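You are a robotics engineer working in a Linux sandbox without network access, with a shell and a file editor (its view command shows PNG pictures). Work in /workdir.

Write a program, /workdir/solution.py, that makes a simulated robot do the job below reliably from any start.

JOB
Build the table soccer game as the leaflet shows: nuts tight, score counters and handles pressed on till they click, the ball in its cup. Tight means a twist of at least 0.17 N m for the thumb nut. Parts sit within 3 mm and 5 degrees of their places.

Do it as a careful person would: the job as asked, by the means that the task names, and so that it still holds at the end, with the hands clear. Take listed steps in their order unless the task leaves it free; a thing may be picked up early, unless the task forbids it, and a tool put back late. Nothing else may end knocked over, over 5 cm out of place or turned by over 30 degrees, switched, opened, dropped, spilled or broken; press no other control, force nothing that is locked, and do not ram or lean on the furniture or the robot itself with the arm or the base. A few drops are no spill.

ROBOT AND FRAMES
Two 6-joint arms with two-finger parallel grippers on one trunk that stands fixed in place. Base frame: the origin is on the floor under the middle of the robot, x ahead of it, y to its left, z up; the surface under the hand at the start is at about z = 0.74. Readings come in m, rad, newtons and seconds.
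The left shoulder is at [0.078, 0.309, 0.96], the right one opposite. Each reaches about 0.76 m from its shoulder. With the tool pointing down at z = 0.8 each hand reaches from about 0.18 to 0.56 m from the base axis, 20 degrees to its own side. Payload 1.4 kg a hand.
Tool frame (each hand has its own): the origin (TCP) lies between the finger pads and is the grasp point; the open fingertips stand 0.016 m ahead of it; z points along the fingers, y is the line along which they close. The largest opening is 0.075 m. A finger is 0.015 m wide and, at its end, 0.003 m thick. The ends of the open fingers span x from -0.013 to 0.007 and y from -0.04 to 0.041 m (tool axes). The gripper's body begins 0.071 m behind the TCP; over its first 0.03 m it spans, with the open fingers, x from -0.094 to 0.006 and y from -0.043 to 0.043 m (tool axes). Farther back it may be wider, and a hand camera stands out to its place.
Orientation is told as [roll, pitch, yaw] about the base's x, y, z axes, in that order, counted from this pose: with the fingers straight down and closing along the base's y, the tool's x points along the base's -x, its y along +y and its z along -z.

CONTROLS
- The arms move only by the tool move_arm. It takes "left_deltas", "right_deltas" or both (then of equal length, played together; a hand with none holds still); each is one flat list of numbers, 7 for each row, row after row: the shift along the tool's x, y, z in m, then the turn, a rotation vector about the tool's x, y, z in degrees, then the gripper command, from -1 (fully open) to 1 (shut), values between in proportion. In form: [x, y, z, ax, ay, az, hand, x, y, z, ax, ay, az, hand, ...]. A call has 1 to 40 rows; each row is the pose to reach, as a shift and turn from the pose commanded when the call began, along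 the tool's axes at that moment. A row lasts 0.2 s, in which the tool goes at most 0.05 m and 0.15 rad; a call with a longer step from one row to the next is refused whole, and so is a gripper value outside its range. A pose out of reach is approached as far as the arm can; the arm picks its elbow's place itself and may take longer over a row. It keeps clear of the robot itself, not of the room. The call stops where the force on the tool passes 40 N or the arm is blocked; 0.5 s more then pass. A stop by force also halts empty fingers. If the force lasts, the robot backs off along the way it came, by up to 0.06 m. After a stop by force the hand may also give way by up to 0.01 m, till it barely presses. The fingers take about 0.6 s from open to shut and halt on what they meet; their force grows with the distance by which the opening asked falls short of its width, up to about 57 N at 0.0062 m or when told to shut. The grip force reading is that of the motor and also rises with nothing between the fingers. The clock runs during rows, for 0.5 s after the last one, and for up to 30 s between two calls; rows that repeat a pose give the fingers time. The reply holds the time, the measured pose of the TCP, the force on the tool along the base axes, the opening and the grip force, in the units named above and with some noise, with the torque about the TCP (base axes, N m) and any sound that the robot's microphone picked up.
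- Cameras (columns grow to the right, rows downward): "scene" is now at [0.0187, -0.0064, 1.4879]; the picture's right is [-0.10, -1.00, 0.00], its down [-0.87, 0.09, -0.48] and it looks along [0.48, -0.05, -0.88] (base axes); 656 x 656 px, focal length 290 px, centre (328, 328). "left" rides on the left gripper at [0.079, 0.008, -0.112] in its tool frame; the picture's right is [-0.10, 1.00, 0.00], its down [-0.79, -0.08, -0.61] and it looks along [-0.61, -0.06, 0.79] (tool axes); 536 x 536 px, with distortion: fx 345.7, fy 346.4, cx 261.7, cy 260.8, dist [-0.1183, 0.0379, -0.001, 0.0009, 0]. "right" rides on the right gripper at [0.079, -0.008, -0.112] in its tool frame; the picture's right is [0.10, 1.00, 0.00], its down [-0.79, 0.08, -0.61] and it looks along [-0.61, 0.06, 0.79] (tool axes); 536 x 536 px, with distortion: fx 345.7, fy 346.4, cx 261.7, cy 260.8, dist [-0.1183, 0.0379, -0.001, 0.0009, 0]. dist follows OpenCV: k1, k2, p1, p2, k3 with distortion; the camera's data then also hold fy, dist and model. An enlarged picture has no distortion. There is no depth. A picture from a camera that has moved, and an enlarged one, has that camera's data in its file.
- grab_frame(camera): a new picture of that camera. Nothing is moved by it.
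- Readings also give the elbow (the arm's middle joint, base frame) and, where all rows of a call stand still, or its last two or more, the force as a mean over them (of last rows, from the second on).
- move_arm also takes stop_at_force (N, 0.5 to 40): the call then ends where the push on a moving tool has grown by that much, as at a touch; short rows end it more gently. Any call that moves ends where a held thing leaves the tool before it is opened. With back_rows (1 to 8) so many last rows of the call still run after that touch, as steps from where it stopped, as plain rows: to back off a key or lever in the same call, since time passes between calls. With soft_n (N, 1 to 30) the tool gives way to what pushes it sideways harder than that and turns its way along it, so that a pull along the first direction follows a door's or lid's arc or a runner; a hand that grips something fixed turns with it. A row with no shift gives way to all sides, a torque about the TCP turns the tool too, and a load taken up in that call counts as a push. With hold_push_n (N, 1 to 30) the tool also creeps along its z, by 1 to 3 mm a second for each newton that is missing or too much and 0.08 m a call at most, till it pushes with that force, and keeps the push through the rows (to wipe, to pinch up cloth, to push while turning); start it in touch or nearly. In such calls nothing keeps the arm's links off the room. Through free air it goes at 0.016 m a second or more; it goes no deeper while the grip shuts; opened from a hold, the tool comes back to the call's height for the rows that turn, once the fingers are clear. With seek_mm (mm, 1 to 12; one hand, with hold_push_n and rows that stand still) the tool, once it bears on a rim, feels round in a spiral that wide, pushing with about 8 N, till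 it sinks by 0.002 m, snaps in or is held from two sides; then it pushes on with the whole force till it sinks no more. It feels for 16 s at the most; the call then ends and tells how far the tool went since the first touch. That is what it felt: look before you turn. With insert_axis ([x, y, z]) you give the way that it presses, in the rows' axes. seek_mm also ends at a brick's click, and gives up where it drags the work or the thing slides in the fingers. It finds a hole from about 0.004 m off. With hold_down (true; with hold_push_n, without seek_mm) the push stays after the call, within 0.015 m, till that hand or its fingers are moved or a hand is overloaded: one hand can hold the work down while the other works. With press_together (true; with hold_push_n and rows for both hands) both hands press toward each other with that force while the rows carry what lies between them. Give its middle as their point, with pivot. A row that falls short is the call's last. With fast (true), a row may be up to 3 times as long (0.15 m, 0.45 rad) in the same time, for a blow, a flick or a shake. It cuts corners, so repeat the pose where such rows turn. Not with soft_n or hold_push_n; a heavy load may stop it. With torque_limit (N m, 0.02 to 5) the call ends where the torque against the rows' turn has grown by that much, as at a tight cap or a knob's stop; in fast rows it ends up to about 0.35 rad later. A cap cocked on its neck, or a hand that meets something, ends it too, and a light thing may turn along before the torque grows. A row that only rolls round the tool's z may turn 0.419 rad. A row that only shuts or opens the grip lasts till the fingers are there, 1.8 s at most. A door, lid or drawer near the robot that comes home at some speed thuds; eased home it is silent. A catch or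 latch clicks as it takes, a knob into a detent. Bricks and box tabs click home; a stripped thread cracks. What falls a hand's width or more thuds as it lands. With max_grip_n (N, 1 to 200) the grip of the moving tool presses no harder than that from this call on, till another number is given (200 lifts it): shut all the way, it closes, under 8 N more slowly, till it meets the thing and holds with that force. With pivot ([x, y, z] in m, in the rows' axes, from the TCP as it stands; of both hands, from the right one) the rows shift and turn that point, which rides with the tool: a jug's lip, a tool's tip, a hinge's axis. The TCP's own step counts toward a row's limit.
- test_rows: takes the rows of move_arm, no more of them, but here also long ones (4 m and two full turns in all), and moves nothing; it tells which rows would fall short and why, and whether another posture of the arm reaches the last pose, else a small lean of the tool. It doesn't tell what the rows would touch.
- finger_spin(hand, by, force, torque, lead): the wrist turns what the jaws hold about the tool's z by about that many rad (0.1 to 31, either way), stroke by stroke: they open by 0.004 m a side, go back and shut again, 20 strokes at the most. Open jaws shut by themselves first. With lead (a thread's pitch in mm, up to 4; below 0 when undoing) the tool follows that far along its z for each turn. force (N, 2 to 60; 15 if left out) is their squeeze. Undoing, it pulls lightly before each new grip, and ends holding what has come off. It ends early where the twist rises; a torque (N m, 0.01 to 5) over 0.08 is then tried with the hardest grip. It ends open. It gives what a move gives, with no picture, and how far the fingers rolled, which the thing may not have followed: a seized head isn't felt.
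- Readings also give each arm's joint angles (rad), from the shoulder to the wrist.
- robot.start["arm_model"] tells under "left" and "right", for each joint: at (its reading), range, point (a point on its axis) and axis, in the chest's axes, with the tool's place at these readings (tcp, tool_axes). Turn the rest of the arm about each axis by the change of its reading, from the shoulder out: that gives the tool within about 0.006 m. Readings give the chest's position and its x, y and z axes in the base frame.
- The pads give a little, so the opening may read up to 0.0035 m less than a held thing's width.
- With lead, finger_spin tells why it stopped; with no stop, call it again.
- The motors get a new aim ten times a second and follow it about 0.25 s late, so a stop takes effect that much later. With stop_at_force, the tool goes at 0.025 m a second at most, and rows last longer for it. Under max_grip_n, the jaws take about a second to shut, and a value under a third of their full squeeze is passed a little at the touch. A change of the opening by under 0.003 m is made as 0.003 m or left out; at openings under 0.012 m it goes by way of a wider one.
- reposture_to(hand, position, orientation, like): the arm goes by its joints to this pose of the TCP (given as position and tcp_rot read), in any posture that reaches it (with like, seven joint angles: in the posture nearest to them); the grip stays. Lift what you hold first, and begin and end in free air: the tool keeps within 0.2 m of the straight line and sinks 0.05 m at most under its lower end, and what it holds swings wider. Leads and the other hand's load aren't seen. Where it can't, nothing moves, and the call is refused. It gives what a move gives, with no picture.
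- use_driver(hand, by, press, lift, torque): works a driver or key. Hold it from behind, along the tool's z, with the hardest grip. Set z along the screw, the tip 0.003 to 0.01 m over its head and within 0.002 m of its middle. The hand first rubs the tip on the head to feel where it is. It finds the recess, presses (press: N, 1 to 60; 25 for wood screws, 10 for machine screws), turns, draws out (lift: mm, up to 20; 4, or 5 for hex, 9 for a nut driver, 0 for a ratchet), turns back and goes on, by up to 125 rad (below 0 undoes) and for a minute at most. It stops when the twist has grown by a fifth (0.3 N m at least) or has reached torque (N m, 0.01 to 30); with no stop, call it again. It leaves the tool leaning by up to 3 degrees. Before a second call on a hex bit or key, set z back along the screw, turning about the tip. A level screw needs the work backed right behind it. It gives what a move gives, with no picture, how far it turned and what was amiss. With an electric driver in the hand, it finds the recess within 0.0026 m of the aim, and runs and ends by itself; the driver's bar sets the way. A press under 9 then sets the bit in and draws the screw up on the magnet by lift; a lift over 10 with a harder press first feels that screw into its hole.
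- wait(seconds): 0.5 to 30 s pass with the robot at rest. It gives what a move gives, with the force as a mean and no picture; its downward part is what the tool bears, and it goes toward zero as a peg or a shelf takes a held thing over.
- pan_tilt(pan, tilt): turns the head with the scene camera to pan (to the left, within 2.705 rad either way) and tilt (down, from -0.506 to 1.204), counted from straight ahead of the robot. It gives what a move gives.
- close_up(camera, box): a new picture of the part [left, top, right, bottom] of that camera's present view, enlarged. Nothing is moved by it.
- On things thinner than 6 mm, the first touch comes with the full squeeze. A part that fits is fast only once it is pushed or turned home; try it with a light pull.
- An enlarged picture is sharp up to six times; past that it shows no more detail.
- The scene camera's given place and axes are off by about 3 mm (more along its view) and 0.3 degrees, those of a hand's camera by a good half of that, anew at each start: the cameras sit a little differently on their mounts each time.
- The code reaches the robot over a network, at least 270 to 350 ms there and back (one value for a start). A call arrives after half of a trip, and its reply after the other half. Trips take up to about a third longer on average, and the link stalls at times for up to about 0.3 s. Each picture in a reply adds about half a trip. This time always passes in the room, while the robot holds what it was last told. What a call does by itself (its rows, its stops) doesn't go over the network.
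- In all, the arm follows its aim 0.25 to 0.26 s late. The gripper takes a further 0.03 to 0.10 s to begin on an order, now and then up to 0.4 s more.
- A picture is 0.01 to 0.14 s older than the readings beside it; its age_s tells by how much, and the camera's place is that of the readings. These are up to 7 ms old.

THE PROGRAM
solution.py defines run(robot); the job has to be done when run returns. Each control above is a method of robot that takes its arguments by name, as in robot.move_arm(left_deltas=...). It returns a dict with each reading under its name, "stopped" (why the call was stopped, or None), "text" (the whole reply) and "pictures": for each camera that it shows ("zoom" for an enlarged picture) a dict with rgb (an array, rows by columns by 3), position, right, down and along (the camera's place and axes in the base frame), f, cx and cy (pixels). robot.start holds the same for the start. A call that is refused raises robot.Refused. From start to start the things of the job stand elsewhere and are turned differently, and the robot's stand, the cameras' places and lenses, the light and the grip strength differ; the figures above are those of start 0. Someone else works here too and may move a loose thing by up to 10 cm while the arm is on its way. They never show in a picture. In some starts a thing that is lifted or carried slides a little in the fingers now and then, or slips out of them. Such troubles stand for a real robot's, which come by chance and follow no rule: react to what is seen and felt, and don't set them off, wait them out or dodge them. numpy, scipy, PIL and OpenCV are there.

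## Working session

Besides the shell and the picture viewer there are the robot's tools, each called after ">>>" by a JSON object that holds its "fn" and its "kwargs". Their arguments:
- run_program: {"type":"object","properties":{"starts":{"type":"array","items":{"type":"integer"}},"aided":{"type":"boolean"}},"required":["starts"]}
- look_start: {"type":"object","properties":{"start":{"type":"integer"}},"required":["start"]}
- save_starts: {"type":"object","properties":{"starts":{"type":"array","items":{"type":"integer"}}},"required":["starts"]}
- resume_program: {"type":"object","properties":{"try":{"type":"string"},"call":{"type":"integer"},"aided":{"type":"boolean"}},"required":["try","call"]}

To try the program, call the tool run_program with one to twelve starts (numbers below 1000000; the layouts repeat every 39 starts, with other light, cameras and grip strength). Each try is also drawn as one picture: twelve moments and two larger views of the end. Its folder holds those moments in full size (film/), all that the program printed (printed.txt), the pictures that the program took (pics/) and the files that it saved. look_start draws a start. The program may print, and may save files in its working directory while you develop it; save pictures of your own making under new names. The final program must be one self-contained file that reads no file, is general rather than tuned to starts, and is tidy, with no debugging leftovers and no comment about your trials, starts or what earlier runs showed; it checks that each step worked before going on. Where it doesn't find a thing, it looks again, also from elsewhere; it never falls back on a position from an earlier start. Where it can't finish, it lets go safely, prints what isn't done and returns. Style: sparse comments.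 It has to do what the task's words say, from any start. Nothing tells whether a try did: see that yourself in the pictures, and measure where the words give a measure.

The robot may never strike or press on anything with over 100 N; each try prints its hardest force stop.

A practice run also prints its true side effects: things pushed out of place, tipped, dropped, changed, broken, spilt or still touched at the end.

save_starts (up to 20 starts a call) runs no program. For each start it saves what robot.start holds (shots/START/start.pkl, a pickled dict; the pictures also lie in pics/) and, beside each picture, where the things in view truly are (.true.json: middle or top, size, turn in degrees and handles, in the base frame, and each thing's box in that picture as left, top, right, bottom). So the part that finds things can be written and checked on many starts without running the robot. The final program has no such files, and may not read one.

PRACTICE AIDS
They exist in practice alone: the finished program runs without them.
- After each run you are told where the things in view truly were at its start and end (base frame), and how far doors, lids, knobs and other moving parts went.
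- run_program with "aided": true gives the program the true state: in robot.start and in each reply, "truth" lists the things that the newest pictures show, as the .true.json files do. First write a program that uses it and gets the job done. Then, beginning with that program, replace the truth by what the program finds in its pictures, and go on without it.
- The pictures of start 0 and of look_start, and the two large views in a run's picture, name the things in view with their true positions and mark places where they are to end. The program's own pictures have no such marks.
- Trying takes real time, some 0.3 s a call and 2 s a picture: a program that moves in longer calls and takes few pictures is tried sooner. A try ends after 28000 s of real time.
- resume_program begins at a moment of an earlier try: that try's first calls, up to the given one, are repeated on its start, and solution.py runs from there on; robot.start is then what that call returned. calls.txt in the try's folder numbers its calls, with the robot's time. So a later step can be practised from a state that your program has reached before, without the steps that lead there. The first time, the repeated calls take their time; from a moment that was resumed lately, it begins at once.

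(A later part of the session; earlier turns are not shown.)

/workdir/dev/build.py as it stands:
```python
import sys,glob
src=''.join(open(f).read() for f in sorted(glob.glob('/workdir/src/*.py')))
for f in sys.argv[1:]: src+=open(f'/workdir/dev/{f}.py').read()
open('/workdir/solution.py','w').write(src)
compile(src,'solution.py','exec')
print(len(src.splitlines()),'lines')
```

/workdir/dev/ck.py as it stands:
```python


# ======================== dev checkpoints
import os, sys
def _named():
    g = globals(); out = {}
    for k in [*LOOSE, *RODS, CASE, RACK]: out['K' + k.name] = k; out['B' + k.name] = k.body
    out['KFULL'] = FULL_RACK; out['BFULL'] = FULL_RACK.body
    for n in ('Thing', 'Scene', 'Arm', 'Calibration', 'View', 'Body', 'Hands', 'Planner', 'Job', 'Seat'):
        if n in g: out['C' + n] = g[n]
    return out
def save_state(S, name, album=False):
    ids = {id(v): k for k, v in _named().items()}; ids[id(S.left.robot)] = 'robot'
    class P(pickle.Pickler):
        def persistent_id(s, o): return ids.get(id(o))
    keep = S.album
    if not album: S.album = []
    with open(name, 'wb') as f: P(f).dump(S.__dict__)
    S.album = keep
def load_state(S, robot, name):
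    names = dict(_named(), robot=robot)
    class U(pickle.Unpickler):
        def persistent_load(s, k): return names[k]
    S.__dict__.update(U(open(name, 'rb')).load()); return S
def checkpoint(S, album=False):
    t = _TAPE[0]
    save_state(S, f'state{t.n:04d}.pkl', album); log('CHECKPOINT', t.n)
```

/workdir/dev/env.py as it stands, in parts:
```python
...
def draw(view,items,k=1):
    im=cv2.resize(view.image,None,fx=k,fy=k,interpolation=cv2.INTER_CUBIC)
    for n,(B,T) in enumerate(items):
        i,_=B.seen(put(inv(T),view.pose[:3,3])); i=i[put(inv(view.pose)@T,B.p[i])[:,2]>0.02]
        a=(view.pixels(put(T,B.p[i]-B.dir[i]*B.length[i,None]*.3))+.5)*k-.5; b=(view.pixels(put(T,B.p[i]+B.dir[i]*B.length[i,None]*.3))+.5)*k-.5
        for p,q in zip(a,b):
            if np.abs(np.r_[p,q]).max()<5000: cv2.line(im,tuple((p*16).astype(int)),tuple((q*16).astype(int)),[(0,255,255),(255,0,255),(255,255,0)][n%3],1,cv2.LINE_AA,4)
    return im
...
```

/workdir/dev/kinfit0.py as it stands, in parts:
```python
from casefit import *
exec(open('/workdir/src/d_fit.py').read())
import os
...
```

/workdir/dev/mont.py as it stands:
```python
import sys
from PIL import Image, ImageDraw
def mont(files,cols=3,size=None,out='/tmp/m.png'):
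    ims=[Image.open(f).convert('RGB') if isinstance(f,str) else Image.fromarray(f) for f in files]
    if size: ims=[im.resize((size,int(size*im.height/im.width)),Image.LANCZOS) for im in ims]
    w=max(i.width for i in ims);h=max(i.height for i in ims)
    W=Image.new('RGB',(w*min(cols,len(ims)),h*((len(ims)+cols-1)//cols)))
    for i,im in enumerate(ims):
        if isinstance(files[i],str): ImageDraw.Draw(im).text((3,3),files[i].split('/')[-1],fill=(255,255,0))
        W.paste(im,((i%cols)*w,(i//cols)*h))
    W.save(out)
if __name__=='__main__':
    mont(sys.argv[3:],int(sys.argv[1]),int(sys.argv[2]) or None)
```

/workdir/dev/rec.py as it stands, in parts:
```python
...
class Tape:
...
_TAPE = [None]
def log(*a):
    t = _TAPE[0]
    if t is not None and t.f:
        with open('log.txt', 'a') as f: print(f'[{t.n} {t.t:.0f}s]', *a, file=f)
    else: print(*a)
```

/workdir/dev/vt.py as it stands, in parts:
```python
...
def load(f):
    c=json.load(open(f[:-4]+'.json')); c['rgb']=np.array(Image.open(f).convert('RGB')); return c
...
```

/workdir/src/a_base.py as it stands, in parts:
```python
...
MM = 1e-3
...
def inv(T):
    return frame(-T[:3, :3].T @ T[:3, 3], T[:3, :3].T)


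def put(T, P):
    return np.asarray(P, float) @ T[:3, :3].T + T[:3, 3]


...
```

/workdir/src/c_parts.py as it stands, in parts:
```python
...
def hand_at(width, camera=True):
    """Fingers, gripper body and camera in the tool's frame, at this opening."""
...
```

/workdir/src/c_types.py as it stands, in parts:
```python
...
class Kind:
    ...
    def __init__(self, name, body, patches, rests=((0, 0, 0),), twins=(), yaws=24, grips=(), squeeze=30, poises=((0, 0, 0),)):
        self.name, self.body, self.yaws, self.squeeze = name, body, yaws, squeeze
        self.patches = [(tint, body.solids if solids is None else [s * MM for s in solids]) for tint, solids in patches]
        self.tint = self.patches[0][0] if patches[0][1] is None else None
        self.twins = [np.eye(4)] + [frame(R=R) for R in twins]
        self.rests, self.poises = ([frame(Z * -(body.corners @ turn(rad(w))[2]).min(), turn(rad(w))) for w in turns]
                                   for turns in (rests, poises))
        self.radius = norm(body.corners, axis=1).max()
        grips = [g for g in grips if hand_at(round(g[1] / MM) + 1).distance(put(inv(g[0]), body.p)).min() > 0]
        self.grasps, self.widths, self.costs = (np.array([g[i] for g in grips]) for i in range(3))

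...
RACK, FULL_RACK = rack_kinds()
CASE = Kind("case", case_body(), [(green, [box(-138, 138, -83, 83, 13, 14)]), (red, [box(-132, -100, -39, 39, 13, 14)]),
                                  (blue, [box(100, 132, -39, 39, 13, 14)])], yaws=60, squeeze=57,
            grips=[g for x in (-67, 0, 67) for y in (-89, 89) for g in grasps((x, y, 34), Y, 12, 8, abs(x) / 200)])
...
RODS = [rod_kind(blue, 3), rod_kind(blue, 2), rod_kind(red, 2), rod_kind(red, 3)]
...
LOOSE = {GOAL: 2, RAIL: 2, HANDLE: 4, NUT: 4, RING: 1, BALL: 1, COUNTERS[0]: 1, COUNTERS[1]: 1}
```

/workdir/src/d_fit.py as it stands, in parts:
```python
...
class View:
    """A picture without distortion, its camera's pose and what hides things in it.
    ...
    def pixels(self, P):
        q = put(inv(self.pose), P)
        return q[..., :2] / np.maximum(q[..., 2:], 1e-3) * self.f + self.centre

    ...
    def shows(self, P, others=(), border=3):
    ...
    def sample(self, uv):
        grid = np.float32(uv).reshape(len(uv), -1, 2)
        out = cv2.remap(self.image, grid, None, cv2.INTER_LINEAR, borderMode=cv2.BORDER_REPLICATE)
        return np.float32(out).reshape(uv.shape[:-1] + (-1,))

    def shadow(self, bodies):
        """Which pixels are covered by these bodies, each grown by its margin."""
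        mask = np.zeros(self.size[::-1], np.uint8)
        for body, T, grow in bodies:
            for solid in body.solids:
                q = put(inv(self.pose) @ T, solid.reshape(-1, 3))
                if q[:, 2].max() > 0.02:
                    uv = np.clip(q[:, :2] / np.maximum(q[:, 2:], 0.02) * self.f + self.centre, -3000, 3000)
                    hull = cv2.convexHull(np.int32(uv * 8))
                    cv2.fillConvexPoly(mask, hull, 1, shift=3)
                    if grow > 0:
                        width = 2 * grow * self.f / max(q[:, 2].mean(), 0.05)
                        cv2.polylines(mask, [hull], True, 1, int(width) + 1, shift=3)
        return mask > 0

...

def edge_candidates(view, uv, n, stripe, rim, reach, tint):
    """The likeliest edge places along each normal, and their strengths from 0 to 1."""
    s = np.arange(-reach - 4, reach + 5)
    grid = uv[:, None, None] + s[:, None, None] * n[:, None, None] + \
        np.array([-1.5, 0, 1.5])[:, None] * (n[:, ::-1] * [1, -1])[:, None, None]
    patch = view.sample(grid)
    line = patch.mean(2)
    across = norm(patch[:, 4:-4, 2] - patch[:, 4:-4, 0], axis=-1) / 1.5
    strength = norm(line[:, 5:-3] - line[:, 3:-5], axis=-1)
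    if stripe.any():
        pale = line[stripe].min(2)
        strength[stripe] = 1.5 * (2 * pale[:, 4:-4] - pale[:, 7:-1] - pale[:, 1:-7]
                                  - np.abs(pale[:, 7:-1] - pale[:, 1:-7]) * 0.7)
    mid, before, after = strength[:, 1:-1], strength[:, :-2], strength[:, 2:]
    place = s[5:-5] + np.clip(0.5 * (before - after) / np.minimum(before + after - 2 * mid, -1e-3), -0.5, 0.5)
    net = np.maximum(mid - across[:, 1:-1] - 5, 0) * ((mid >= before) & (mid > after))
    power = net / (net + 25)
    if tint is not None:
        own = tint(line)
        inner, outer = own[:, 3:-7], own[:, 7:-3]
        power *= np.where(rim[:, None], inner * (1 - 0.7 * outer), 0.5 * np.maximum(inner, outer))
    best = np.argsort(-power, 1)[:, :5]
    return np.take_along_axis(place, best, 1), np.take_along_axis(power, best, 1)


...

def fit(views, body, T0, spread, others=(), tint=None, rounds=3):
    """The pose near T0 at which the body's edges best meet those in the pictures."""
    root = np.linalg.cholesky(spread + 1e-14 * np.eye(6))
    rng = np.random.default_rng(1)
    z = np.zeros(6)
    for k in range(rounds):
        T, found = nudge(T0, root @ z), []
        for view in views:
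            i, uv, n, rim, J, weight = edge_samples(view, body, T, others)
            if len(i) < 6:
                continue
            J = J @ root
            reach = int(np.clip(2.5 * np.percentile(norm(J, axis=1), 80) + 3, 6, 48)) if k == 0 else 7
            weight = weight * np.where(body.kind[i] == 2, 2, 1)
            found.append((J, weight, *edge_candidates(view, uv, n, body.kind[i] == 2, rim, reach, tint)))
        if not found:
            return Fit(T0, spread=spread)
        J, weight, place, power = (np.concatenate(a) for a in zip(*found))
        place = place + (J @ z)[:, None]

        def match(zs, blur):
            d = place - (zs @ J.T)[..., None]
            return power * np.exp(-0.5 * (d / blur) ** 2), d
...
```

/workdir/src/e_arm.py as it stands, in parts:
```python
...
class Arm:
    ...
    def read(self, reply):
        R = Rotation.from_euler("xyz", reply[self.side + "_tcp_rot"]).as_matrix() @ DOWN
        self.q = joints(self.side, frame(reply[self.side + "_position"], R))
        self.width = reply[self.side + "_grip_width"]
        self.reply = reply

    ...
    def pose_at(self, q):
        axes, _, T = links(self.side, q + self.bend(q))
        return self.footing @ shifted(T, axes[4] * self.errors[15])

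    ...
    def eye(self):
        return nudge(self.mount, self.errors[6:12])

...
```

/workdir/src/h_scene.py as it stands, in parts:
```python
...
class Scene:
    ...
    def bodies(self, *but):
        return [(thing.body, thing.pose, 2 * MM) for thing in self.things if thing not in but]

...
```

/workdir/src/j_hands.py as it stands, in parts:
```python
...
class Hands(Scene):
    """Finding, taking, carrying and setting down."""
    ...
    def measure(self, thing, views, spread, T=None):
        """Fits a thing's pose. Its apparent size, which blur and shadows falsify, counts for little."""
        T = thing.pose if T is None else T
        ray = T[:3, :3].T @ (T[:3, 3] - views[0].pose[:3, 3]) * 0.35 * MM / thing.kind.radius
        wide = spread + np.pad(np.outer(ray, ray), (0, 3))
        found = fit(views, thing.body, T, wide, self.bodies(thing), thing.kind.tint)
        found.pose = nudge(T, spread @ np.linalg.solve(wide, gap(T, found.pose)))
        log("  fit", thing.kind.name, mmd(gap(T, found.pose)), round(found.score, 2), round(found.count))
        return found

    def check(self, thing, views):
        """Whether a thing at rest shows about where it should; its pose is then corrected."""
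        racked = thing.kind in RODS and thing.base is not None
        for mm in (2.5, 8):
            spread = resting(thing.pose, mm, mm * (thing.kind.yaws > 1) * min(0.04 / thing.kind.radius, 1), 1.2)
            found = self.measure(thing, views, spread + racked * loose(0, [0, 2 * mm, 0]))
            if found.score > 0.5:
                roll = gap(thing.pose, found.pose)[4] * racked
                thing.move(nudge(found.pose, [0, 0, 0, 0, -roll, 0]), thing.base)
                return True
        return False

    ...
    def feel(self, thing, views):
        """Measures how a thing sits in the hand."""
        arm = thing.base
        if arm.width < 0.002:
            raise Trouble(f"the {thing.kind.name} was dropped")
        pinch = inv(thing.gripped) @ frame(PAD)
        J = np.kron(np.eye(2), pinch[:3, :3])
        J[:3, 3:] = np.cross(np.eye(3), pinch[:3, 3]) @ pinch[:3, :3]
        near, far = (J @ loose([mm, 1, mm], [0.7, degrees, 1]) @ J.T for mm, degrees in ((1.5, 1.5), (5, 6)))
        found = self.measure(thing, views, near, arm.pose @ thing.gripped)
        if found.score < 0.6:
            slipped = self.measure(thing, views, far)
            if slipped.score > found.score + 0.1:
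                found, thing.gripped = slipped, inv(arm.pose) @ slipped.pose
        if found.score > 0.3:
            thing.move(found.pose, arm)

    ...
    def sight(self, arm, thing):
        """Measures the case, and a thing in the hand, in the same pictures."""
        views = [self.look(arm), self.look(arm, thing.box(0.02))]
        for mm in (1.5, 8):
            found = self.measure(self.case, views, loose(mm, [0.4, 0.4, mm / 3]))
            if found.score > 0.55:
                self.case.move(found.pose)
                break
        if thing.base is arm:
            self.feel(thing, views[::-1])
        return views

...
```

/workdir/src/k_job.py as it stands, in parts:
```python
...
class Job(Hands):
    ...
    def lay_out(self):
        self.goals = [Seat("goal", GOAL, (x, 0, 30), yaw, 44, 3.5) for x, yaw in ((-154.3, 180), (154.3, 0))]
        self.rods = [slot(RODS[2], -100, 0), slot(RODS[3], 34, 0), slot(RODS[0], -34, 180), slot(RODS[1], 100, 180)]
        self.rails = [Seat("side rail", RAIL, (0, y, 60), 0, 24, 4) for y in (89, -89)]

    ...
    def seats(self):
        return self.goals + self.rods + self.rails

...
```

```bash
cd /workdir && grep -v "found" runs/020_start8/log.txt | cut -c1-170 | head -120
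```

```text
[64 140s] CHECKPOINT 64
[64 140s] stand 2.1046096395499694 [ 367.5 -150. ] 10.0 6005
[64 140s] route goal 1 hops 2.6 right 2 checks [ 400. -345.] tilts 0.0 0.0
[67 156s]   fit goal [-1.14 -1.03 -0.11 -0.04 -0.02  0.15] 0.64 98
[70 161s]   fit goal [ 0.19 -0.75 -0.3  -0.04  0.03  0.07] 0.62 104
[70 161s]   hover [ 1.23  0.92  0.48 -0.02  0.33  0.04]
[71 164s]   at grasp [ 1.98  0.8   1.21 -0.46  0.64 -0.07]
[73 166s]   width 29.6 30.0 [ 2.99  1.78  1.71 -0.45  0.63 -0.24]
[75 172s]   fit goal [ 0.01  0.73 -0.13 -0.02  0.22 -0.15] 0.54 79
[75 172s]   fit goal [-0.    0.84  0.03 -0.02  0.22 -0.15] 0.54 79
[76 174s]   laid [ 1.48 -0.04 -0.69  0.12 -0.   -0.27]
[79 178s] route case 1 hops 2.0 right 2 checks [ 367.5 -150. ] tilts 0.0 0.0
[81 184s]   fit case [-0.26  1.86 -0.79  0.1  -0.11  0.13] 0.93 623
[84 190s]   fit case [-0.37 -0.13 -0.14  0.08  0.09  0.14] 0.97 691
[84 190s]   hover [ 1.09  0.22  0.15  0.23 -0.11  0.2 ]
[85 193s]   at grasp [ 2.    0.33 -0.44  0.21 -0.15  0.21]
[87 195s]   width 11.700000000000001 12.0 [ 2.32 -0.15  0.07  0.31 -0.03  0.21]
[106 223s]   fit case [ 0.31 -0.39  0.54  0.13  0.39 -0.5 ] 0.91 857
[106 223s] case off [-6.15 -1.23  0.    0.    0.   -0.05]
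[106 223s] CHECKPOINT 106
[108 227s]   fit goal [ 0.21 -0.39 -0.64  0.39 -0.28  0.08] 0.4 83
[108 227s]   fit goal [ 0.24 -0.42 -0.59  0.39 -0.29  0.09] 0.4 83
[112 235s]   fit goal [ 0.29 -2.02 -0.28  0.14  0.54  0.02] 0.58 116
[112 235s]   face goal 1.0 False
[112 235s] route goal 1 hops 2.0 right 2 checks [ 209.68 -178.95] tilts 0.0 0.0
[114 240s]   fit goal [ 0.17  1.09 -0.5  -0.04  0.42 -0.1 ] 0.32 74
[114 240s]   fit goal [-0.31  1.41 -0.18  0.14 -0.96  0.16] 0.32 75
[116 243s] route goal 1 hops 2.0 right 2 checks [ 209.68 -178.95] tilts 0.0 0.0
[118 247s]   fit goal [ 0.63  3.06 -0.31  0.21 -0.51  0.4 ] 0.33 78
[118 247s]   fit goal [ 0.42  3.21 -0.1   0.28 -0.91  0.34] 0.33 77
[120 251s] route goal 1 hops 2.0 right 2 checks [ 209.68 -178.95] tilts 0.0 0.0
[122 255s]   fit goal [ 0.86  2.25 -0.41  0.11  0.38  0.16] 0.32 75
[122 255s]   fit goal [ 0.44  2.52 -0.11  0.22 -0.92  0.4 ] 0.33 76
[124 259s] route goal 1 hops 2.0 right 2 checks [ 209.68 -178.95] tilts 0.0 0.0
[126 263s]   fit goal [ 0.91  2.31 -0.49  0.06  0.38  0.08] 0.32 75
[126 263s]   fit goal [ 0.45  2.62 -0.16  0.22 -0.94  0.35] 0.32 76
[128 266s] route goal 1 hops 2.0 right 2 checks [ 209.68 -178.95] tilts 0.0 0.0
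[130 271s]   fit goal [ 1.15  2.81 -0.45  0.    0.26 -0.43] 0.34 79
[130 271s]   fit goal [ 0.77  3.04 -0.18  0.26 -0.12 -0.04] 0.34 78
[132 274s] route goal 1 hops 2.0 right 2 checks [ 209.68 -178.95] tilts 0.0 0.0
[134 279s]   fit goal [ 1.04  2.54 -0.44  0.11  0.5   0.03] 0.32 74
[134 279s]   fit goal [ 0.57  2.84 -0.11  0.25 -0.93  0.22] 0.32 75
[136 282s] route goal 1 hops 2.0 right 2 checks [ 209.68 -178.95] tilts 0.0 0.0
[138 287s]   fit goal [ 0.92  2.9  -0.45  0.1   0.32 -0.14] 0.33 78
[138 287s]   fit goal [ 0.81  2.99 -0.32  0.12  0.28 -0.17] 0.33 78
[140 290s] route goal 1 hops 2.0 right 2 checks [ 209.68 -178.95] tilts 0.0 0.0
[142 294s]   fit goal [ 1.19  2.41 -0.56 -0.17  0.31 -0.18] 0.33 76
[142 294s]   fit goal [ 0.59  2.78 -0.15  0.18 -0.95  0.39] 0.31 74
[144 298s] route goal 1 hops 2.0 right 2 checks [ 209.68 -178.95] tilts 0.0 0.0
[146 302s]   fit goal [ 1.02  2.77 -0.62 -0.05  0.35 -0.14] 0.32 75
[146 302s]   fit goal [ 0.44  3.09 -0.22  0.25 -0.93  0.48] 0.32 75
[148 306s] route goal 1 hops 2.0 right 2 checks [ 209.68 -178.95] tilts 0.0 0.0
[150 310s]   fit goal [ 1.29  2.63 -0.38  0.03  0.39 -0.04] 0.33 77
[150 310s]   fit goal [ 0.8   2.91 -0.06  0.25 -0.95  0.32] 0.33 76
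```

```bash
cd /workdir && df -h . | tail -1 && du -sh runs && cat >> dev/ck.py <<'EOF'


_measure = Hands.measure
def _logged_measure(self, thing, views, spread, T=None):
    T0 = thing.pose if T is None else T
    found = _measure(self, thing, views, spread, T)
    t = _TAPE[0]
    if t is not None and t.f:
        vs = []
        for v in views:
            new = not hasattr(v, 'vid')
            if new: v.vid = (t.n, id(v))
            vs.append(dict(vid=v.vid, pose=v.pose, f=v.f, centre=v.centre, width=v.arm.width, tool=v.arm.pose_at(v.q),
                           jpg=cv2.imencode('.jpg', v.image[..., ::-1], [1, 96])[1] if new else None))
        with open('fits.pkl', 'ab') as f:
            pickle.dump(dict(n=t.n, kind=thing.kind.name, views=vs, T0=T0, spread=spread, pose=found.pose, score=found.score,
                             others=[(o.kind.name, o.pose) for o in self.things if o is not thing]), f)
    return found
Hands.measure = _logged_measure
EOF
cat >> dev/env.py <<'EOF'
KINDS={k.name:k for k in (*LOOSE,*RODS,CASE,RACK)}
def fits(run):
    out=[]; jp={}; f=open(f'/workdir/runs/{run}/fits.pkl','rb')
    while True:
        try: r=pickle.load(f)
        except Exception: return out
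        for v in r['views']: v['jpg']=jp.setdefault(v['vid'],v['jpg'])
        out.append(r)
def mkview(d):
    v=View.__new__(View); v.image=np.ascontiguousarray(cv2.imdecode(d['jpg'],1)[...,::-1]); v.pose,v.f,v.centre=d['pose'],d['f'],d['centre']; v.size=np.array(v.image.shape[1::-1])
    v.screens=[(hand_at(round(d['width']/MM),False),inv(v.pose)@d['tool'],2*MM)]; return v
EOF
cat > dev/fv.py <<'EOF'
# fv.py RUN size n[:kind[:view]] ... : overlays of logged fits (cyan result)
from env import *
F=fits(sys.argv[1]); ims=[]
for a in sys.argv[3:]:
    a=a.split(':')+['','']; rs=[r for r in F if r['n']==int(a[0])]
    r=[r for r in rs if a[1] in r['kind']][-1]; v=mkview(r['views'][int(a[2] or 0)])
    items=[(KINDS[r['kind']].body,r['pose'])]+[(CASE.body,q['pose']) for q in rs if q['kind']=='case' and r['kind']!='case'][-1:]
    im=draw(v,items,1.5); cv2.putText(im,f"{r['n']} {r['score']:.2f}",(5,25),0,.9,(255,255,0),2); ims.append(im)
mont(ims,max(1,1560//int(sys.argv[2])),int(sys.argv[2]))
EOF
cat > dev/x7.py <<'EOF'
def run(robot):
    robot = Tape(robot)
    S = load_state(Job.__new__(Job), robot, '/workdir/runs/' + FROM)
    old = S.seats() if not hasattr(S, 'fresh') else []
    exec(TODO)
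EOF
cat > dev/go.py <<'EOF'
# go.py STATEFILE 'code' : builds a resume program
import sys,subprocess
open('/workdir/dev/_cfg.py','w').write(f"FROM={sys.argv[1]!r}\nTODO={sys.argv[2]!r}\n")
subprocess.run(['python3','/workdir/dev/build.py','rec','ck','_cfg','x7'])
EOF
cat > dev/x7.py <<'EOF'
def run(robot):
    robot = Tape(robot)
    S = load_state(Job.__new__(Job), robot, '/workdir/runs/' + FROM)
    robot.n = int(FROM[-8:-4])
    old = {k: [s.thing for s in v] for k, v in S.__dict__.items() if isinstance(v, list) and v and isinstance(v[0], Seat)}
    S.lay_out()
    for k, v in old.items():
        for seat, thing in zip(getattr(S, k), v): seat.thing = thing
    try:
        exec(TODO, globals(), dict(S=S, L=S.left, R=S.right, robot=robot))
    except Exception:
        log(traceback.format_exc()); print(traceback.format_exc()[-600:])
EOF
python3 dev/mont.py 3 500 $(ls runs/020_start8/pics/*zoom.png | tail -24 | head -6)
```

```text
/dev/vda        252G  3.0G   79G   4% /
1.4G	runs
```

View /tmp/m.png

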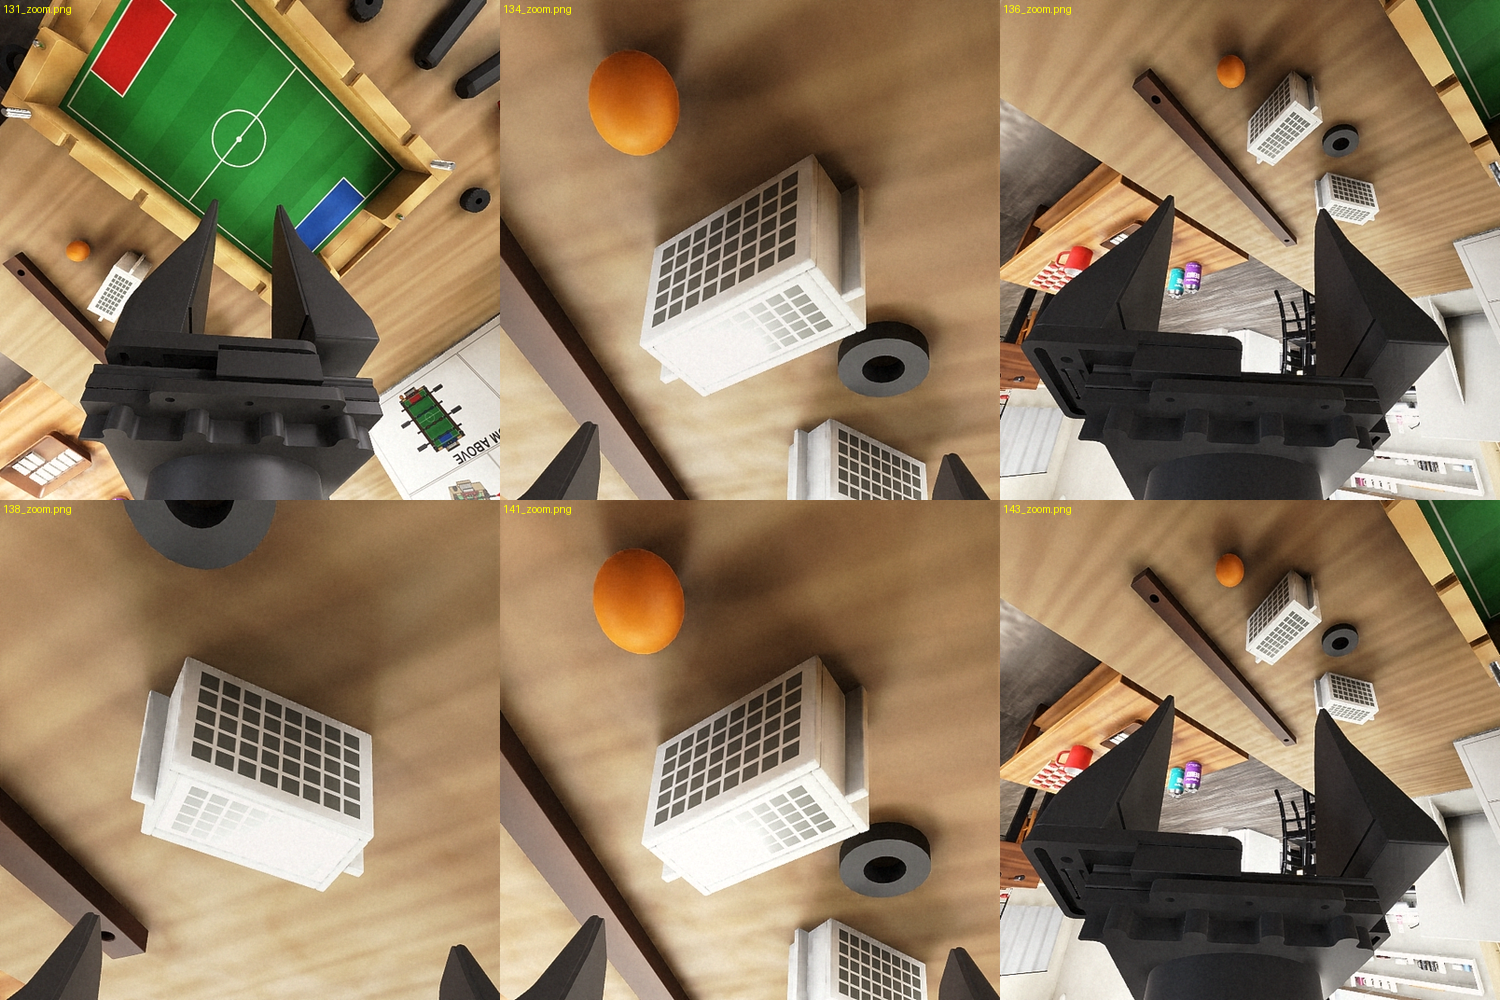

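```bash
cd /workdir && python3 - <<'EOF'
def sub(f,a,b,n=1):
    s=open(f).read(); assert a in s,(f,a); open(f,'w').write(s.replace(a,b) if n==0 else s.replace(a,b,n))
f='/workdir/src/d_fit.py'
sub(f,"        power *= np.where(rim[:, None], inner * (1 - 0.7 * outer), 0.5 * np.maximum(inner, outer))",
      "        power *= np.where(rim[:, None], (trust + (1 - trust) * inner) * (1 - 0.7 * outer), 0.5 * np.maximum(inner, outer))")
sub(f,"def edge_candidates(view, uv, n, stripe, rim, reach, tint):","def edge_candidates(view, uv, n, stripe, rim, reach, tint, trust):")
sub(f,"rim, reach, tint)))","rim, reach, tint, trust)))")
sub(f,"def fit(views, body, T0, spread, others=(), tint=None, rounds=3):\n    \"\"\"The pose near T0 at which the body's edges best meet those in the pictures.\"\"\"",
      "def fit(views, body, T0, spread, others=(), tint=None, trust=0.0, rounds=3):\n    \"\"\"The pose near T0 at which the body's edges best meet those in the pictures.\n\n    With a tint, an outline that lacks it on its inner side counts only by the share given as trust.\n    \"\"\"")
sub(f,"    def shadow(self, bodies):",'''    def likeness(self, kind, T, others):
        """How much of what can be seen of a thing's main patch has its colour."""
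        P = put(T, kind.dots)
        P = P[self.shows(P, others)]
        return kind.patches[0][0](self.sample(self.pixels(P))).sum() / (len(P) + 1) if len(P) else 0.0

    def shadow(self, bodies):''')
f='/workdir/src/c_types.py'
sub(f,"        self.twins = [np.eye(4)]","""        mixes = [np.random.default_rng(0).dirichlet(np.full(s.size // 3, 3 / s.size), 200 // len(self.patches[0][1]))
                 @ s.reshape(-1, 3) for s in self.patches[0][1]]
        self.dots = np.concatenate(mixes)
        self.twins = [np.eye(4)]""")
sub(f,"np.full(s.size // 3, 3 / s.size)","np.full(s.size // 3, 6 / s.size)")
f='/workdir/src/j_hands.py'
sub(f,"""        found = fit(views, thing.body, T, wide, self.bodies(thing), thing.kind.tint)
""","""        others = self.bodies(thing)
        found = fit(views, thing.body, T, wide, others, thing.kind.tint, 0.4)
        likeness = views[0].likeness(thing.kind, found.pose, others)
        edges, found.score = found.score, np.sqrt(found.score * min(likeness / 0.7, 1))
""")
sub(f,"round(found.score, 2), round(found.count))","round(found.score, 2), '=', round(edges, 2), round(likeness, 2), round(found.count))")
sub(f,"            if found.score > 0.5:\n                roll","            if found.score > 0.58:\n                roll")
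sub(f,"if found.score < 0.6:","if found.score < 0.7:")
sub(f,"if slipped.score > found.score + 0.1:","if slipped.score > found.score + 0.06:")
sub(f,"        if found.score > 0.3:\n","        if found.score > 0.45:\n")
sub(f,"            if found.score > 0.55:\n                self.case","            if found.score > 0.72:\n                self.case")
EOF
python3 dev/go.py 020_start8/state0106.pkl '
for seat in S.seats():
    S.mount(seat); checkpoint(S)'
```

```text
1889 lines
```

>>> {"fn": "resume_program", "kwargs": {"try": "020_start8", "call": 106}}

```text
start 8: the program ran to its end; ended at 787 s after 297 calls; force stops 0; side effects: none; picture: runs/021_start8/film.png
truly, at the start (base frame, m): soccer game case middle [0.468, -0.149, 0.781], turned -88.0 degrees; red defense rod middle [0.456, 0.432, 0.776], turned -137.0 degrees; blue attack rod middle [0.484, 0.347, 0.776], turned -137.0 degrees; red attack rod middle [0.442, 0.475, 0.776], turned -137.0 degrees; blue defense rod middle [0.47, 0.39, 0.776], turned -137.0 degrees; goal middle [0.253, -0.159, 0.76], turned 83.0 degrees; side rail middle [0.435, 0.175, 0.746], turned -106.0 degrees; goal middle [0.528, -0.34, 0.76], turned 35.0 degrees; side rail middle [0.45, -0.435, 0.746], turned 83.0 degrees; small ball middle [0.34, -0.353, 0.751], turned -102.0 degrees; rod handle middle [0.285, 0.057, 0.75], turned -159.0 degrees; thumb nut middle [0.559, 0.001, 0.746], turned -71.0 degrees; rod handle middle [0.34, 0.075, 0.75], turned 0.0 degrees; thumb nut middle [0.344, -0.001, 0.746], turned -173.0 degrees; rod handle middle [0.404, 0.043, 0.75], turned -163.0 degrees; thumb nut middle [0.243, 0.141, 0.746], turned 106.0 degrees
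truly, at the end (base frame, m): soccer game case middle [0.358, -0.152, 0.781], turned -79.0 degrees; red defense rod middle [0.259, -0.156, 0.785], turned 10.0 degrees; blue attack rod middle [0.328, -0.172, 0.785], turned 11.0 degrees; red attack rod middle [0.391, -0.132, 0.785], turned 11.0 degrees; blue defense rod middle [0.461, -0.148, 0.785], turned 10.0 degrees; goal middle [0.203, -0.181, 0.779], turned 101.0 degrees; side rail middle [0.375, -0.239, 0.804], turned 101.0 degrees; goal middle [0.51, -0.122, 0.774], turned -79.0 degrees; side rail middle [0.344, -0.063, 0.804], turned 101.0 degrees; small ball middle [0.34, -0.353, 0.751], turned -102.0 degrees; rod handle middle [0.285, 0.057, 0.75], turned -159.0 degrees; thumb nut middle [0.559, 0.001, 0.746], turned -71.0 degrees; rod handle middle [0.34, 0.075, 0.75], turned 0.0 degrees; rod handle middle [0.404, 0.043, 0.75], turned -163.0 degrees; thumb nut middle [0.243, 0.141, 0.746], turned 106.0 degrees; rod handle middle [0.457, 0.062, 0.75], turned -4.0 degrees
```

```bash
cd /workdir && grep -v "found" runs/021_start8/log.txt | cut -c1-170 | head -100
```

```text
[108 227s]   fit goal [ 0.11 -0.18 -0.53  0.41 -0.22 -0.  ] 0.68 = 0.48 0.68 99
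[108 227s]   face goal 1.0 False
[108 227s] route goal 1 hops 2.0 right 2 checks [ 209.68 -178.95] tilts 0.0 0.0
[110 232s]   fit goal [-1.22 -0.45 -0.43  0.03  0.32 -0.2 ] 0.75 = 0.57 0.85 118
[110 232s]   face goal 1.0 False
[110 232s] route goal 1 hops 2.0 right 2 checks [ 209.68 -178.95] tilts 0.0 0.0
[110 232s] route goal 1 hops 2.0 right 2 checks [ 209.68 -178.95] tilts 0.0 0.0
[112 239s]   fit goal [-0.66 -2.06  0.16 -0.36  0.19  0.53] 0.8 = 0.65 0.98 99
[115 245s]   fit goal [-0.36 -0.63 -0.13 -0.04  0.08  0.02] 0.79 = 0.63 0.82 106
[115 245s]   hover [-0.24  0.93  0.58 -0.25  0.03  0.12]
[116 247s]   at grasp [-0.3   2.6   0.07 -0.62 -0.06  0.07]
[118 250s]   width 29.4 30.0 [-0.71  3.28  1.42 -0.48 -0.27 -0.  ]
[121 255s]   fit case [ 2.12  0.94  0.16  0.03 -0.14  0.29] 0.97 = 0.93 0.9 732
[121 255s]   fit goal [-0.16  2.15 -4.2   0.34  0.36  0.11] 0.56 = 0.48 0.45 119
[121 255s]   fit goal [-0.05  1.22 -5.7   0.34  0.35  0.16] 0.56 = 0.48 0.45 119
[124 259s]   fit case [-0.03  0.62  0.06  0.04 -0.01  0.15] 0.96 = 0.92 0.91 701
[124 259s]   fit goal [-0.2   2.12 -4.22  0.31  0.41  0.03] 0.54 = 0.48 0.42 119
[124 259s]   fit goal [ 0.06 -1.05 -1.64 -0.05  0.09 -0.08] 0.54 = 0.49 0.42 120
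[124 259s]   peck 0 sunk -7.0 track [-0.41 -0.07  7.47] off [ 0.06 -0.64 50.96 -0.2   0.23  0.06]
[127 265s]   fit case [-0.25  0.43 -0.21 -0.02  0.07 -0.02] 0.96 = 0.92 0.9 679
[127 265s]   fit goal [-0.26  2.16 -4.17  0.31  0.59  0.06] 0.53 = 0.46 0.43 109
[127 265s]   fit goal [-0.57 -0.77 -1.35  0.26  0.54 -1.24] 0.54 = 0.49 0.42 117
[127 265s]   peck 1 sunk 7.1 track [-0.94 -0.38 -6.88] off [ 1.13  0.36 36.92  0.22 -0.05  0.31]
[127 265s]   lower 36.9
[128 268s] ["right hand out of reach, approached as far as the arm can: row 7 (row 7: the arm would meet the robot's body; short by 0.005 m and 0.0 rad)"]
[128 268s]   lower 18.1
[129 270s] ["right hand out of reach, approached as far as the arm can: row 1 (row 1: the arm would meet the robot's body; short by 0.006 m and 0.017 rad)"]
[129 270s]   lower 18.1
[130 270s] ["right hand out of reach, approached as far as the arm can: row 1 (row 1: the arm would meet the robot's body; short by 0.006 m and 0.017 rad)"]
[130 270s]   lower 18.1
[131 272s] ["right hand out of reach, approached as far as the arm can: row 1 (row 1: the arm would meet the robot's body; short by 0.006 m and 0.017 rad)"]
[136 276s]   fit case [ 0.21 -2.22 -0.12  0.04  0.08 -0.37] 0.97 = 0.94 0.9 807
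[136 276s]   fit goal [-0.2  -1.43 -0.79  0.12 -0.57 -0.1 ] 0.7 = 0.5 0.69 97
[136 276s] seated goal [-0.2  -1.43 -0.79  0.12 -0.57 -0.1 ]
[136 276s] CHECKPOINT 136
[136 276s] route goal 1 hops 2.0 right 2 checks [ 515.68 -125.33] tilts 0.0 0.0
[140 284s]   fit goal [-0.05  0.54 -0.08 -0.07 -0.16 -0.08] 0.8 = 0.65 0.98 99
[143 291s]   fit goal [ 0.   -0.29  0.06 -0.   -0.   -0.04] 0.0 = 0.0 0.0 0
[143 291s]   fit goal [ 0.   -0.51  0.   -0.   -0.   -0.11] 0.0 = 0.0 0.0 0
[143 291s]   hover [-1.19 -0.53 -2.38  0.11 -0.26  0.2 ]
[144 294s]   at grasp [-1.48 -0.54 -1.86  0.05 -0.1   0.13]
[146 296s]   width 15.100000000000001 30.0 [-1.56 -0.6  -0.76  0.16 -0.09  0.12]
[149 300s] route goal 1 hops 2.0 right 2 checks [ 515.68 -125.33] tilts 0.0 0.0
[151 304s]   fit goal [ 0.   -0.28  0.04  0.   -0.   -0.01] 0.0 = 0.0 0.0 0
[151 304s]   fit goal [ 0.   -0.47  0.01  0.   -0.   -0.01] 0.0 = 0.0 0.0 0
[155 313s]   fit goal [-2.45 -0.18 -0.97  0.93 -0.3   2.04] 0.66 = 0.43 0.91 102
[155 313s]   face goal -1.0 False
[155 313s] route goal 1 hops 3.2 right 2 checks [ 515.68 -125.33] tilts 25.0 25.0
[157 318s]   fit goal [-1.42  0.96 -0.35  0.87 -0.38 -1.76] 0.79 = 0.62 0.98 110
[160 324s]   fit goal [ 2.06 -1.89  0.21  0.12 -0.01  0.31] 0.78 = 0.61 0.94 107
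[160 324s]   hover [ 5.17  0.9   3.2  -0.06  0.46  0.49]
[162 328s]   fit goal [ 0.53 -0.17 -0.06  0.01 -0.03  0.  ] 0.79 = 0.62 0.92 109
[162 328s]   hover [-1.11 -1.61 -1.42 -0.1   0.38  0.28]
[163 331s]   at grasp [ 1.68 -1.    1.22 -0.11  0.31  0.27]
[165 334s]   width 29.4 30.0 [ 3.21 -0.51  2.2  -0.26  0.69  0.4 ]
[168 341s]   fit case [-2.21  0.01 -0.03 -0.32  0.21  0.29] 0.94 = 0.89 0.79 670
[168 341s]   fit goal [ 0.03  0.16  0.2  -0.08  0.54  0.02] 0.79 = 0.63 0.8 163
[171 345s]   fit case [-0.61  0.05  0.34  0.01  0.14  0.06] 0.94 = 0.88 0.78 612
[171 345s]   fit goal [-0.11  0.18  0.24 -0.04  0.61 -0.17] 0.79 = 0.63 0.79 159
[171 345s]   peck 0 sunk -1.9 track [-2.64 -1.59  1.78] off [-3.35 -1.7  45.85 -0.46  0.7  -0.33]
[174 351s]   fit case [ 1.34  0.55 -1.29  0.02 -0.16  0.02] 0.94 = 0.88 0.76 621
[174 351s]   fit goal [-0.11  0.33  0.21  0.52  0.58 -0.25] 0.79 = 0.63 0.82 155
[174 351s]   peck 1 sunk -0.6 track [ 0.19 -0.88 -0.28] off [-1.38 -1.91 44.6   0.21  0.43 -0.13]
[177 356s]   fit case [-0.58 -0.15  0.67 -0.05  0.   -0.  ] 0.94 = 0.88 0.73 619
[177 356s]   fit goal [-0.08  0.34  0.26  0.56  0.51 -0.21] 0.79 = 0.62 0.82 146
[177 356s]   peck 2 sunk 9.1 track [-0.05  0.81 -8.22] off [ 0.29  0.49 34.88 -0.34  0.47  0.06]
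[177 356s]   lower 34.9
[178 361s]   lower 0.1
[183 365s]   fit case [ 0.28 -1.79  1.28  0.03  0.07 -0.23] 0.94 = 0.88 0.73 691
[183 365s]   fit goal [-0.6   0.57 -0.12  0.3  -0.18  0.43] 0.85 = 0.73 0.86 141
[183 365s] seated goal [-0.6   0.57 -0.12  0.3  -0.18  0.43]
[183 365s] CHECKPOINT 183
[183 365s] route red defense rod 1 hops 2.5 left 2 checks [ 263.77 -171.38] tilts 7.0 7.0
[186 374s]   fit red defense rod [-1.66 -0.3  -0.34 -0.   -0.59 -0.22] 0.82 = 0.79 0.6 149
[189 379s]   fit red defense rod [ 3.02  0.03 -0.18 -0.11 -0.81  0.27] 0.81 = 0.75 0.61 129
[189 379s]   hover [ 1.83 -3.66 -0.03  0.14  0.42  0.41]
[190 382s]   at grasp [ 3.07 -3.   -1.01  0.17  0.3   0.33]
[192 384s]   width 10.4 10.0 [ 3.58 -1.92 -0.06 -0.07  0.42  0.22]
[195 391s]   fit case [ 0.86  0.71 -0.93  0.33 -0.39  0.07] 0.96 = 0.93 0.86 914
[195 391s]   fit red defense rod [ 0.28 -0.58 -0.62  1.36 -0.84  0.24] 0.78 = 0.76 0.56 135
[198 396s]   fit case [ 3.35  0.89  1.06 -0.07 -0.08  0.34] 0.96 = 0.93 0.84 868
[198 396s]   fit red defense rod [ 0.21 -0.53 -0.73  1.51 -0.87  0.19] 0.79 = 0.78 0.56 141
[198 396s]   peck 0 sunk -5.4 track [-0.06  1.11  6.29] off [-1.56  1.12 12.45  0.29  0.2  -0.29]
[201 402s]   fit case [ 0.04  0.23 -1.06  0.06  0.02 -0.01] 0.96 = 0.93 0.83 834
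[201 402s]   fit red defense rod [ 0.06 -0.45 -0.54  1.46 -0.97  0.09] 0.77 = 0.73 0.56 118
[201 402s]   peck 1 sunk 5.3 track [-0.33  0.81 -5.9 ] off [ 1.    1.23  1.72  0.2   0.07 -0.01]
[201 402s]   lower 1.7
[202 405s]   lower 0.4
[207 409s]   fit case [-2.26 -1.07  1.08 -0.09  0.16 -0.31] 0.96 = 0.91 0.86 861
[207 409s]   fit red defense rod [ 0.76  0.32  0.24 -0.14 -1.61  0.05] 0.77 = 0.78 0.53 264
[207 409s] seated red defense rod [ 0.76  0.32  0.24 -0.14 -1.61  0.05]
[207 409s] CHECKPOINT 207
[207 409s] route red attack rod 1 hops 3.1 left 2 checks [ 397.5  -146.63] tilts 15.0 15.0
[209 416s]   fit red attack rod [ 0.35  0.38  0.01  0.1  -0.34  0.17] 0.87 = 0.76 0.69 161
[212 422s]   fit red attack rod [-0.09 -0.    0.21  0.02 -0.17 -0.15] 0.87 = 0.75 0.73 151
[212 422s]   hover [ 1.64 -0.58  0.35  0.01  0.31 -0.03]
[213 425s]   at grasp [ 4.01  0.04  0.36  0.07  0.96 -0.27]
[215 428s]   width 10.4 10.0 [ 3.29 -0.44  0.74 -0.02  0.79 -0.16]
[218 434s]   fit case [-1.11  0.48 -1.09  0.09  0.11 -0.11] 0.91 = 0.9 0.64 1126
[218 434s]   fit red attack rod [ 0.07 -1.47  0.11 -0.31 -0.56  0.04] 0.77 = 0.66 0.62 113
```

```bash
cd /workdir && grep -v "found\|fit " runs/021_start8/log.txt | cut -c1-150 | tail -n +56; cd dev; OMP_NUM_THREADS=1 python3 fv.py 021_start8 390 115 121:goal 127:goal 136:goal 140 143 151 174:goal
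```

```text
[225 448s]   lower 1.0
[230 452s] seated red attack rod [ 0.68 -0.16  0.66 -0.01 -1.09  0.12]
[230 452s] CHECKPOINT 230
[230 452s] route blue attack rod 2 hops 5.9 left 4 checks [ 331.21 -157.78] tilts 15.0 15.0
[235 465s]   hover [ 2.13 -0.45 -0.69  0.03  0.48  0.12]
[236 468s]   at grasp [ 3.98  0.74  0.05 -0.06  0.61  0.1 ]
[238 470s]   width 10.4 10.0 [4.26 0.39 0.29 0.06 0.61 0.1 ]
[244 482s]   peck 0 sunk -4.1 track [-1.19  0.08  4.59] off [-3.24  0.05 11.08  0.22  0.27 -0.83]
[247 488s]   peck 1 sunk 6.7 track [-0.29  1.64 -6.78] off [ 0.81  2.53  0.33  0.26 -0.06 -0.15]
[247 488s]   lower 0.3
[248 491s]   lower 0.6
[253 495s] seated blue attack rod [1.16 1.74 0.72 0.28 0.13 0.09]
[253 495s] route blue attack rod 1 hops 2.2 right 2 checks [ 331.24 -157.99] tilts 0.0 0.0
[259 512s]   hover [ 0.42  2.12  1.14 -0.28  0.14  0.  ]
[260 514s]   at grasp [ 1.24  4.06  1.3  -0.88  0.45  0.16]
[262 517s]   width 10.1 10.0 [ 0.66  2.41  1.66 -0.36  0.32  0.13]
[269 531s]   peck 0 sunk -4.4 track [-2.75 -1.35  5.17] off [ 3.26  1.45 11.44  0.25 -0.57  0.06]
[272 537s]   peck 1 sunk 7.1 track [ 0.07 -0.13 -7.37] off [ 0.51  0.84 -0.05  0.54 -0.27 -0.15]
[272 537s]   lower -0.1
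[273 540s]   lower 0.2
[278 544s] seated blue attack rod [ 0.47  0.88 -0.17  0.42 -0.71  0.06]
[278 544s] CHECKPOINT 278
[278 544s] route blue defense rod 2 hops 6.8 left 4 checks [ 462.01 -134.63] tilts 25.0 25.0
[284 559s]   hover [ 2.72 -3.57  0.59  0.44  0.04  0.55]
[286 563s]   hover [ 1.04 -0.32  0.93  0.07  0.25 -0.06]
[287 566s]   at grasp [ 2.65  1.08  0.12 -0.03  0.66 -0.02]
[289 568s]   width 10.4 10.0 [ 2.43  0.57  0.22 -0.06  0.55 -0.07]
[295 579s]   peck 0 sunk -1.2 track [-1.43  0.51  1.49] off [-2.91 -0.4   8.2  -0.41 -0.71 -0.08]
[298 586s]   peck 1 sunk 5.7 track [-0.35  0.65 -4.42] off [ 0.7   1.23  1.35  0.39  0.96 -0.07]
[298 586s]   lower 1.3
[299 590s]   lower 0.6
[304 594s] seated blue defense rod [ 0.86  1.3   0.46 -0.01 -2.    0.14]
[304 594s] route blue defense rod 1 hops 2.4 right 2 checks [ 461.15 -133.63] tilts 2.0 0.0
[310 611s]   hover [ 0.65 -0.09 -0.77 -0.06  0.07  0.36]
[311 614s]   at grasp [ 0.41  0.69 -0.41 -0.18  0.19  0.26]
[313 616s]   width 10.4 10.0 [ 0.4   0.29  0.01 -0.07  0.2   0.31]
[320 630s]   peck 0 sunk -7.1 track [-0.59 -0.62  8.07] off [ 0.77  2.07 14.12  0.5  -0.09 -0.01]
[323 636s]   peck 1 sunk 7.2 track [-0.28 -1.03 -7.33] off [ 0.91  1.34 -0.21  0.6  -0.08 -0.1 ]
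[323 636s]   lower -0.2
[324 639s]   lower -0.1
[329 643s] seated blue defense rod [ 0.21  1.08 -0.19  0.42 -1.37  0.35]
[329 643s] CHECKPOINT 329
[329 643s] route side rail 1 hops 2.0 right 2 checks [347.28 -64.19] tilts 0.0 0.0
[329 643s] route side rail 1 hops 2.0 left 2 checks [347.28 -64.19] tilts 0.0 0.0
[334 656s]   hover [ 1.39 -2.72 -0.86  0.38 -0.    0.42]
[335 659s]   at grasp [ 2.25 -2.32 -1.1   0.4  -0.04  0.41]
[337 661s]   width 17.2 18.000000000000004 [ 2.65 -2.27 -0.7   0.39  0.07  0.41]
[343 671s]   peck 0 sunk -6.5 track [-0.73 -1.42  6.33] off [ 1.08  1.28 30.52  0.31 -0.75  0.18]
[346 676s]   peck 1 sunk 8.9 track [-0.23 -0.42 -7.77] off [ 0.26  0.3  15.15  0.41  0.57 -0.19]
[346 676s]   lower 15.1
[347 680s]   lower -1.2
[352 684s] seated side rail [ 0.   -0.56 -0.88  0.19  0.23  0.15]
[352 684s] CHECKPOINT 352
[352 684s] route side rail 2 hops 5.6 left 10 checks [445. 150.] tilts 0.0 0.0
[358 699s]   hover [ 0.69 -3.19 -0.99  0.06  0.02  0.48]
[359 702s]   at grasp [ 2.12 -2.96 -0.7  -0.    0.06  0.38]
[361 704s]   width 17.2 18.000000000000004 [ 2.63 -2.99  0.12  0.12  0.29  0.37]
[364 710s]   laid [ 1.3   0.12 -0.46 -0.06 -0.23 -0.01]
[367 714s] route side rail 1 hops 3.4 right 2 checks [ 377.63 -240.48] tilts 7.0 7.0
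[373 732s]   hover [ 0.26  1.54 -0.56 -0.21  0.    0.12]
[374 735s]   at grasp [-0.85  2.41  0.6  -0.48 -0.09  0.06]
[376 737s]   width 17.2 18.000000000000004 [-0.84  2.42  0.51 -0.58 -0.16  0.01]
[382 750s]   peck 0 sunk -5.7 track [ 0.81 -0.68  6.86] off [ 0.77 -2.71 29.66  0.04 -0.   -0.33]
[385 756s]   peck 1 sunk 1.4 track [ 1.02  0.75 -2.59] off [ 0.77  0.7  22.6  -0.01  0.57 -0.11]
[388 761s]   peck 2 sunk 1.2 track [-0.36 -0.25 -1.79] off [-0.29 -0.15 22.77 -0.11  0.42 -0.01]
[391 767s]   peck 3 sunk 1.1 track [ 0.5  -0.59 -0.91] off [-0.06 -0.5  22.93 -0.23  0.04 -0.1 ]
[394 772s]   peck 4 sunk 1.6 track [-2.98  0.84 -1.29] off [-3.91  1.63 22.37  0.05  0.17  0.15]
[397 778s]   peck 5 sunk 7.0 track [-0.04 -0.36 -6.48] off [ 2.14  0.17 16.97 -0.16  0.12  0.08]
[397 778s]   lower 17.0
[398 782s]   lower -0.3
[403 786s] seated side rail [-1.06 -0.02  0.77  0.19  0.3   0.12]
[403 786s] CHECKPOINT 403
```

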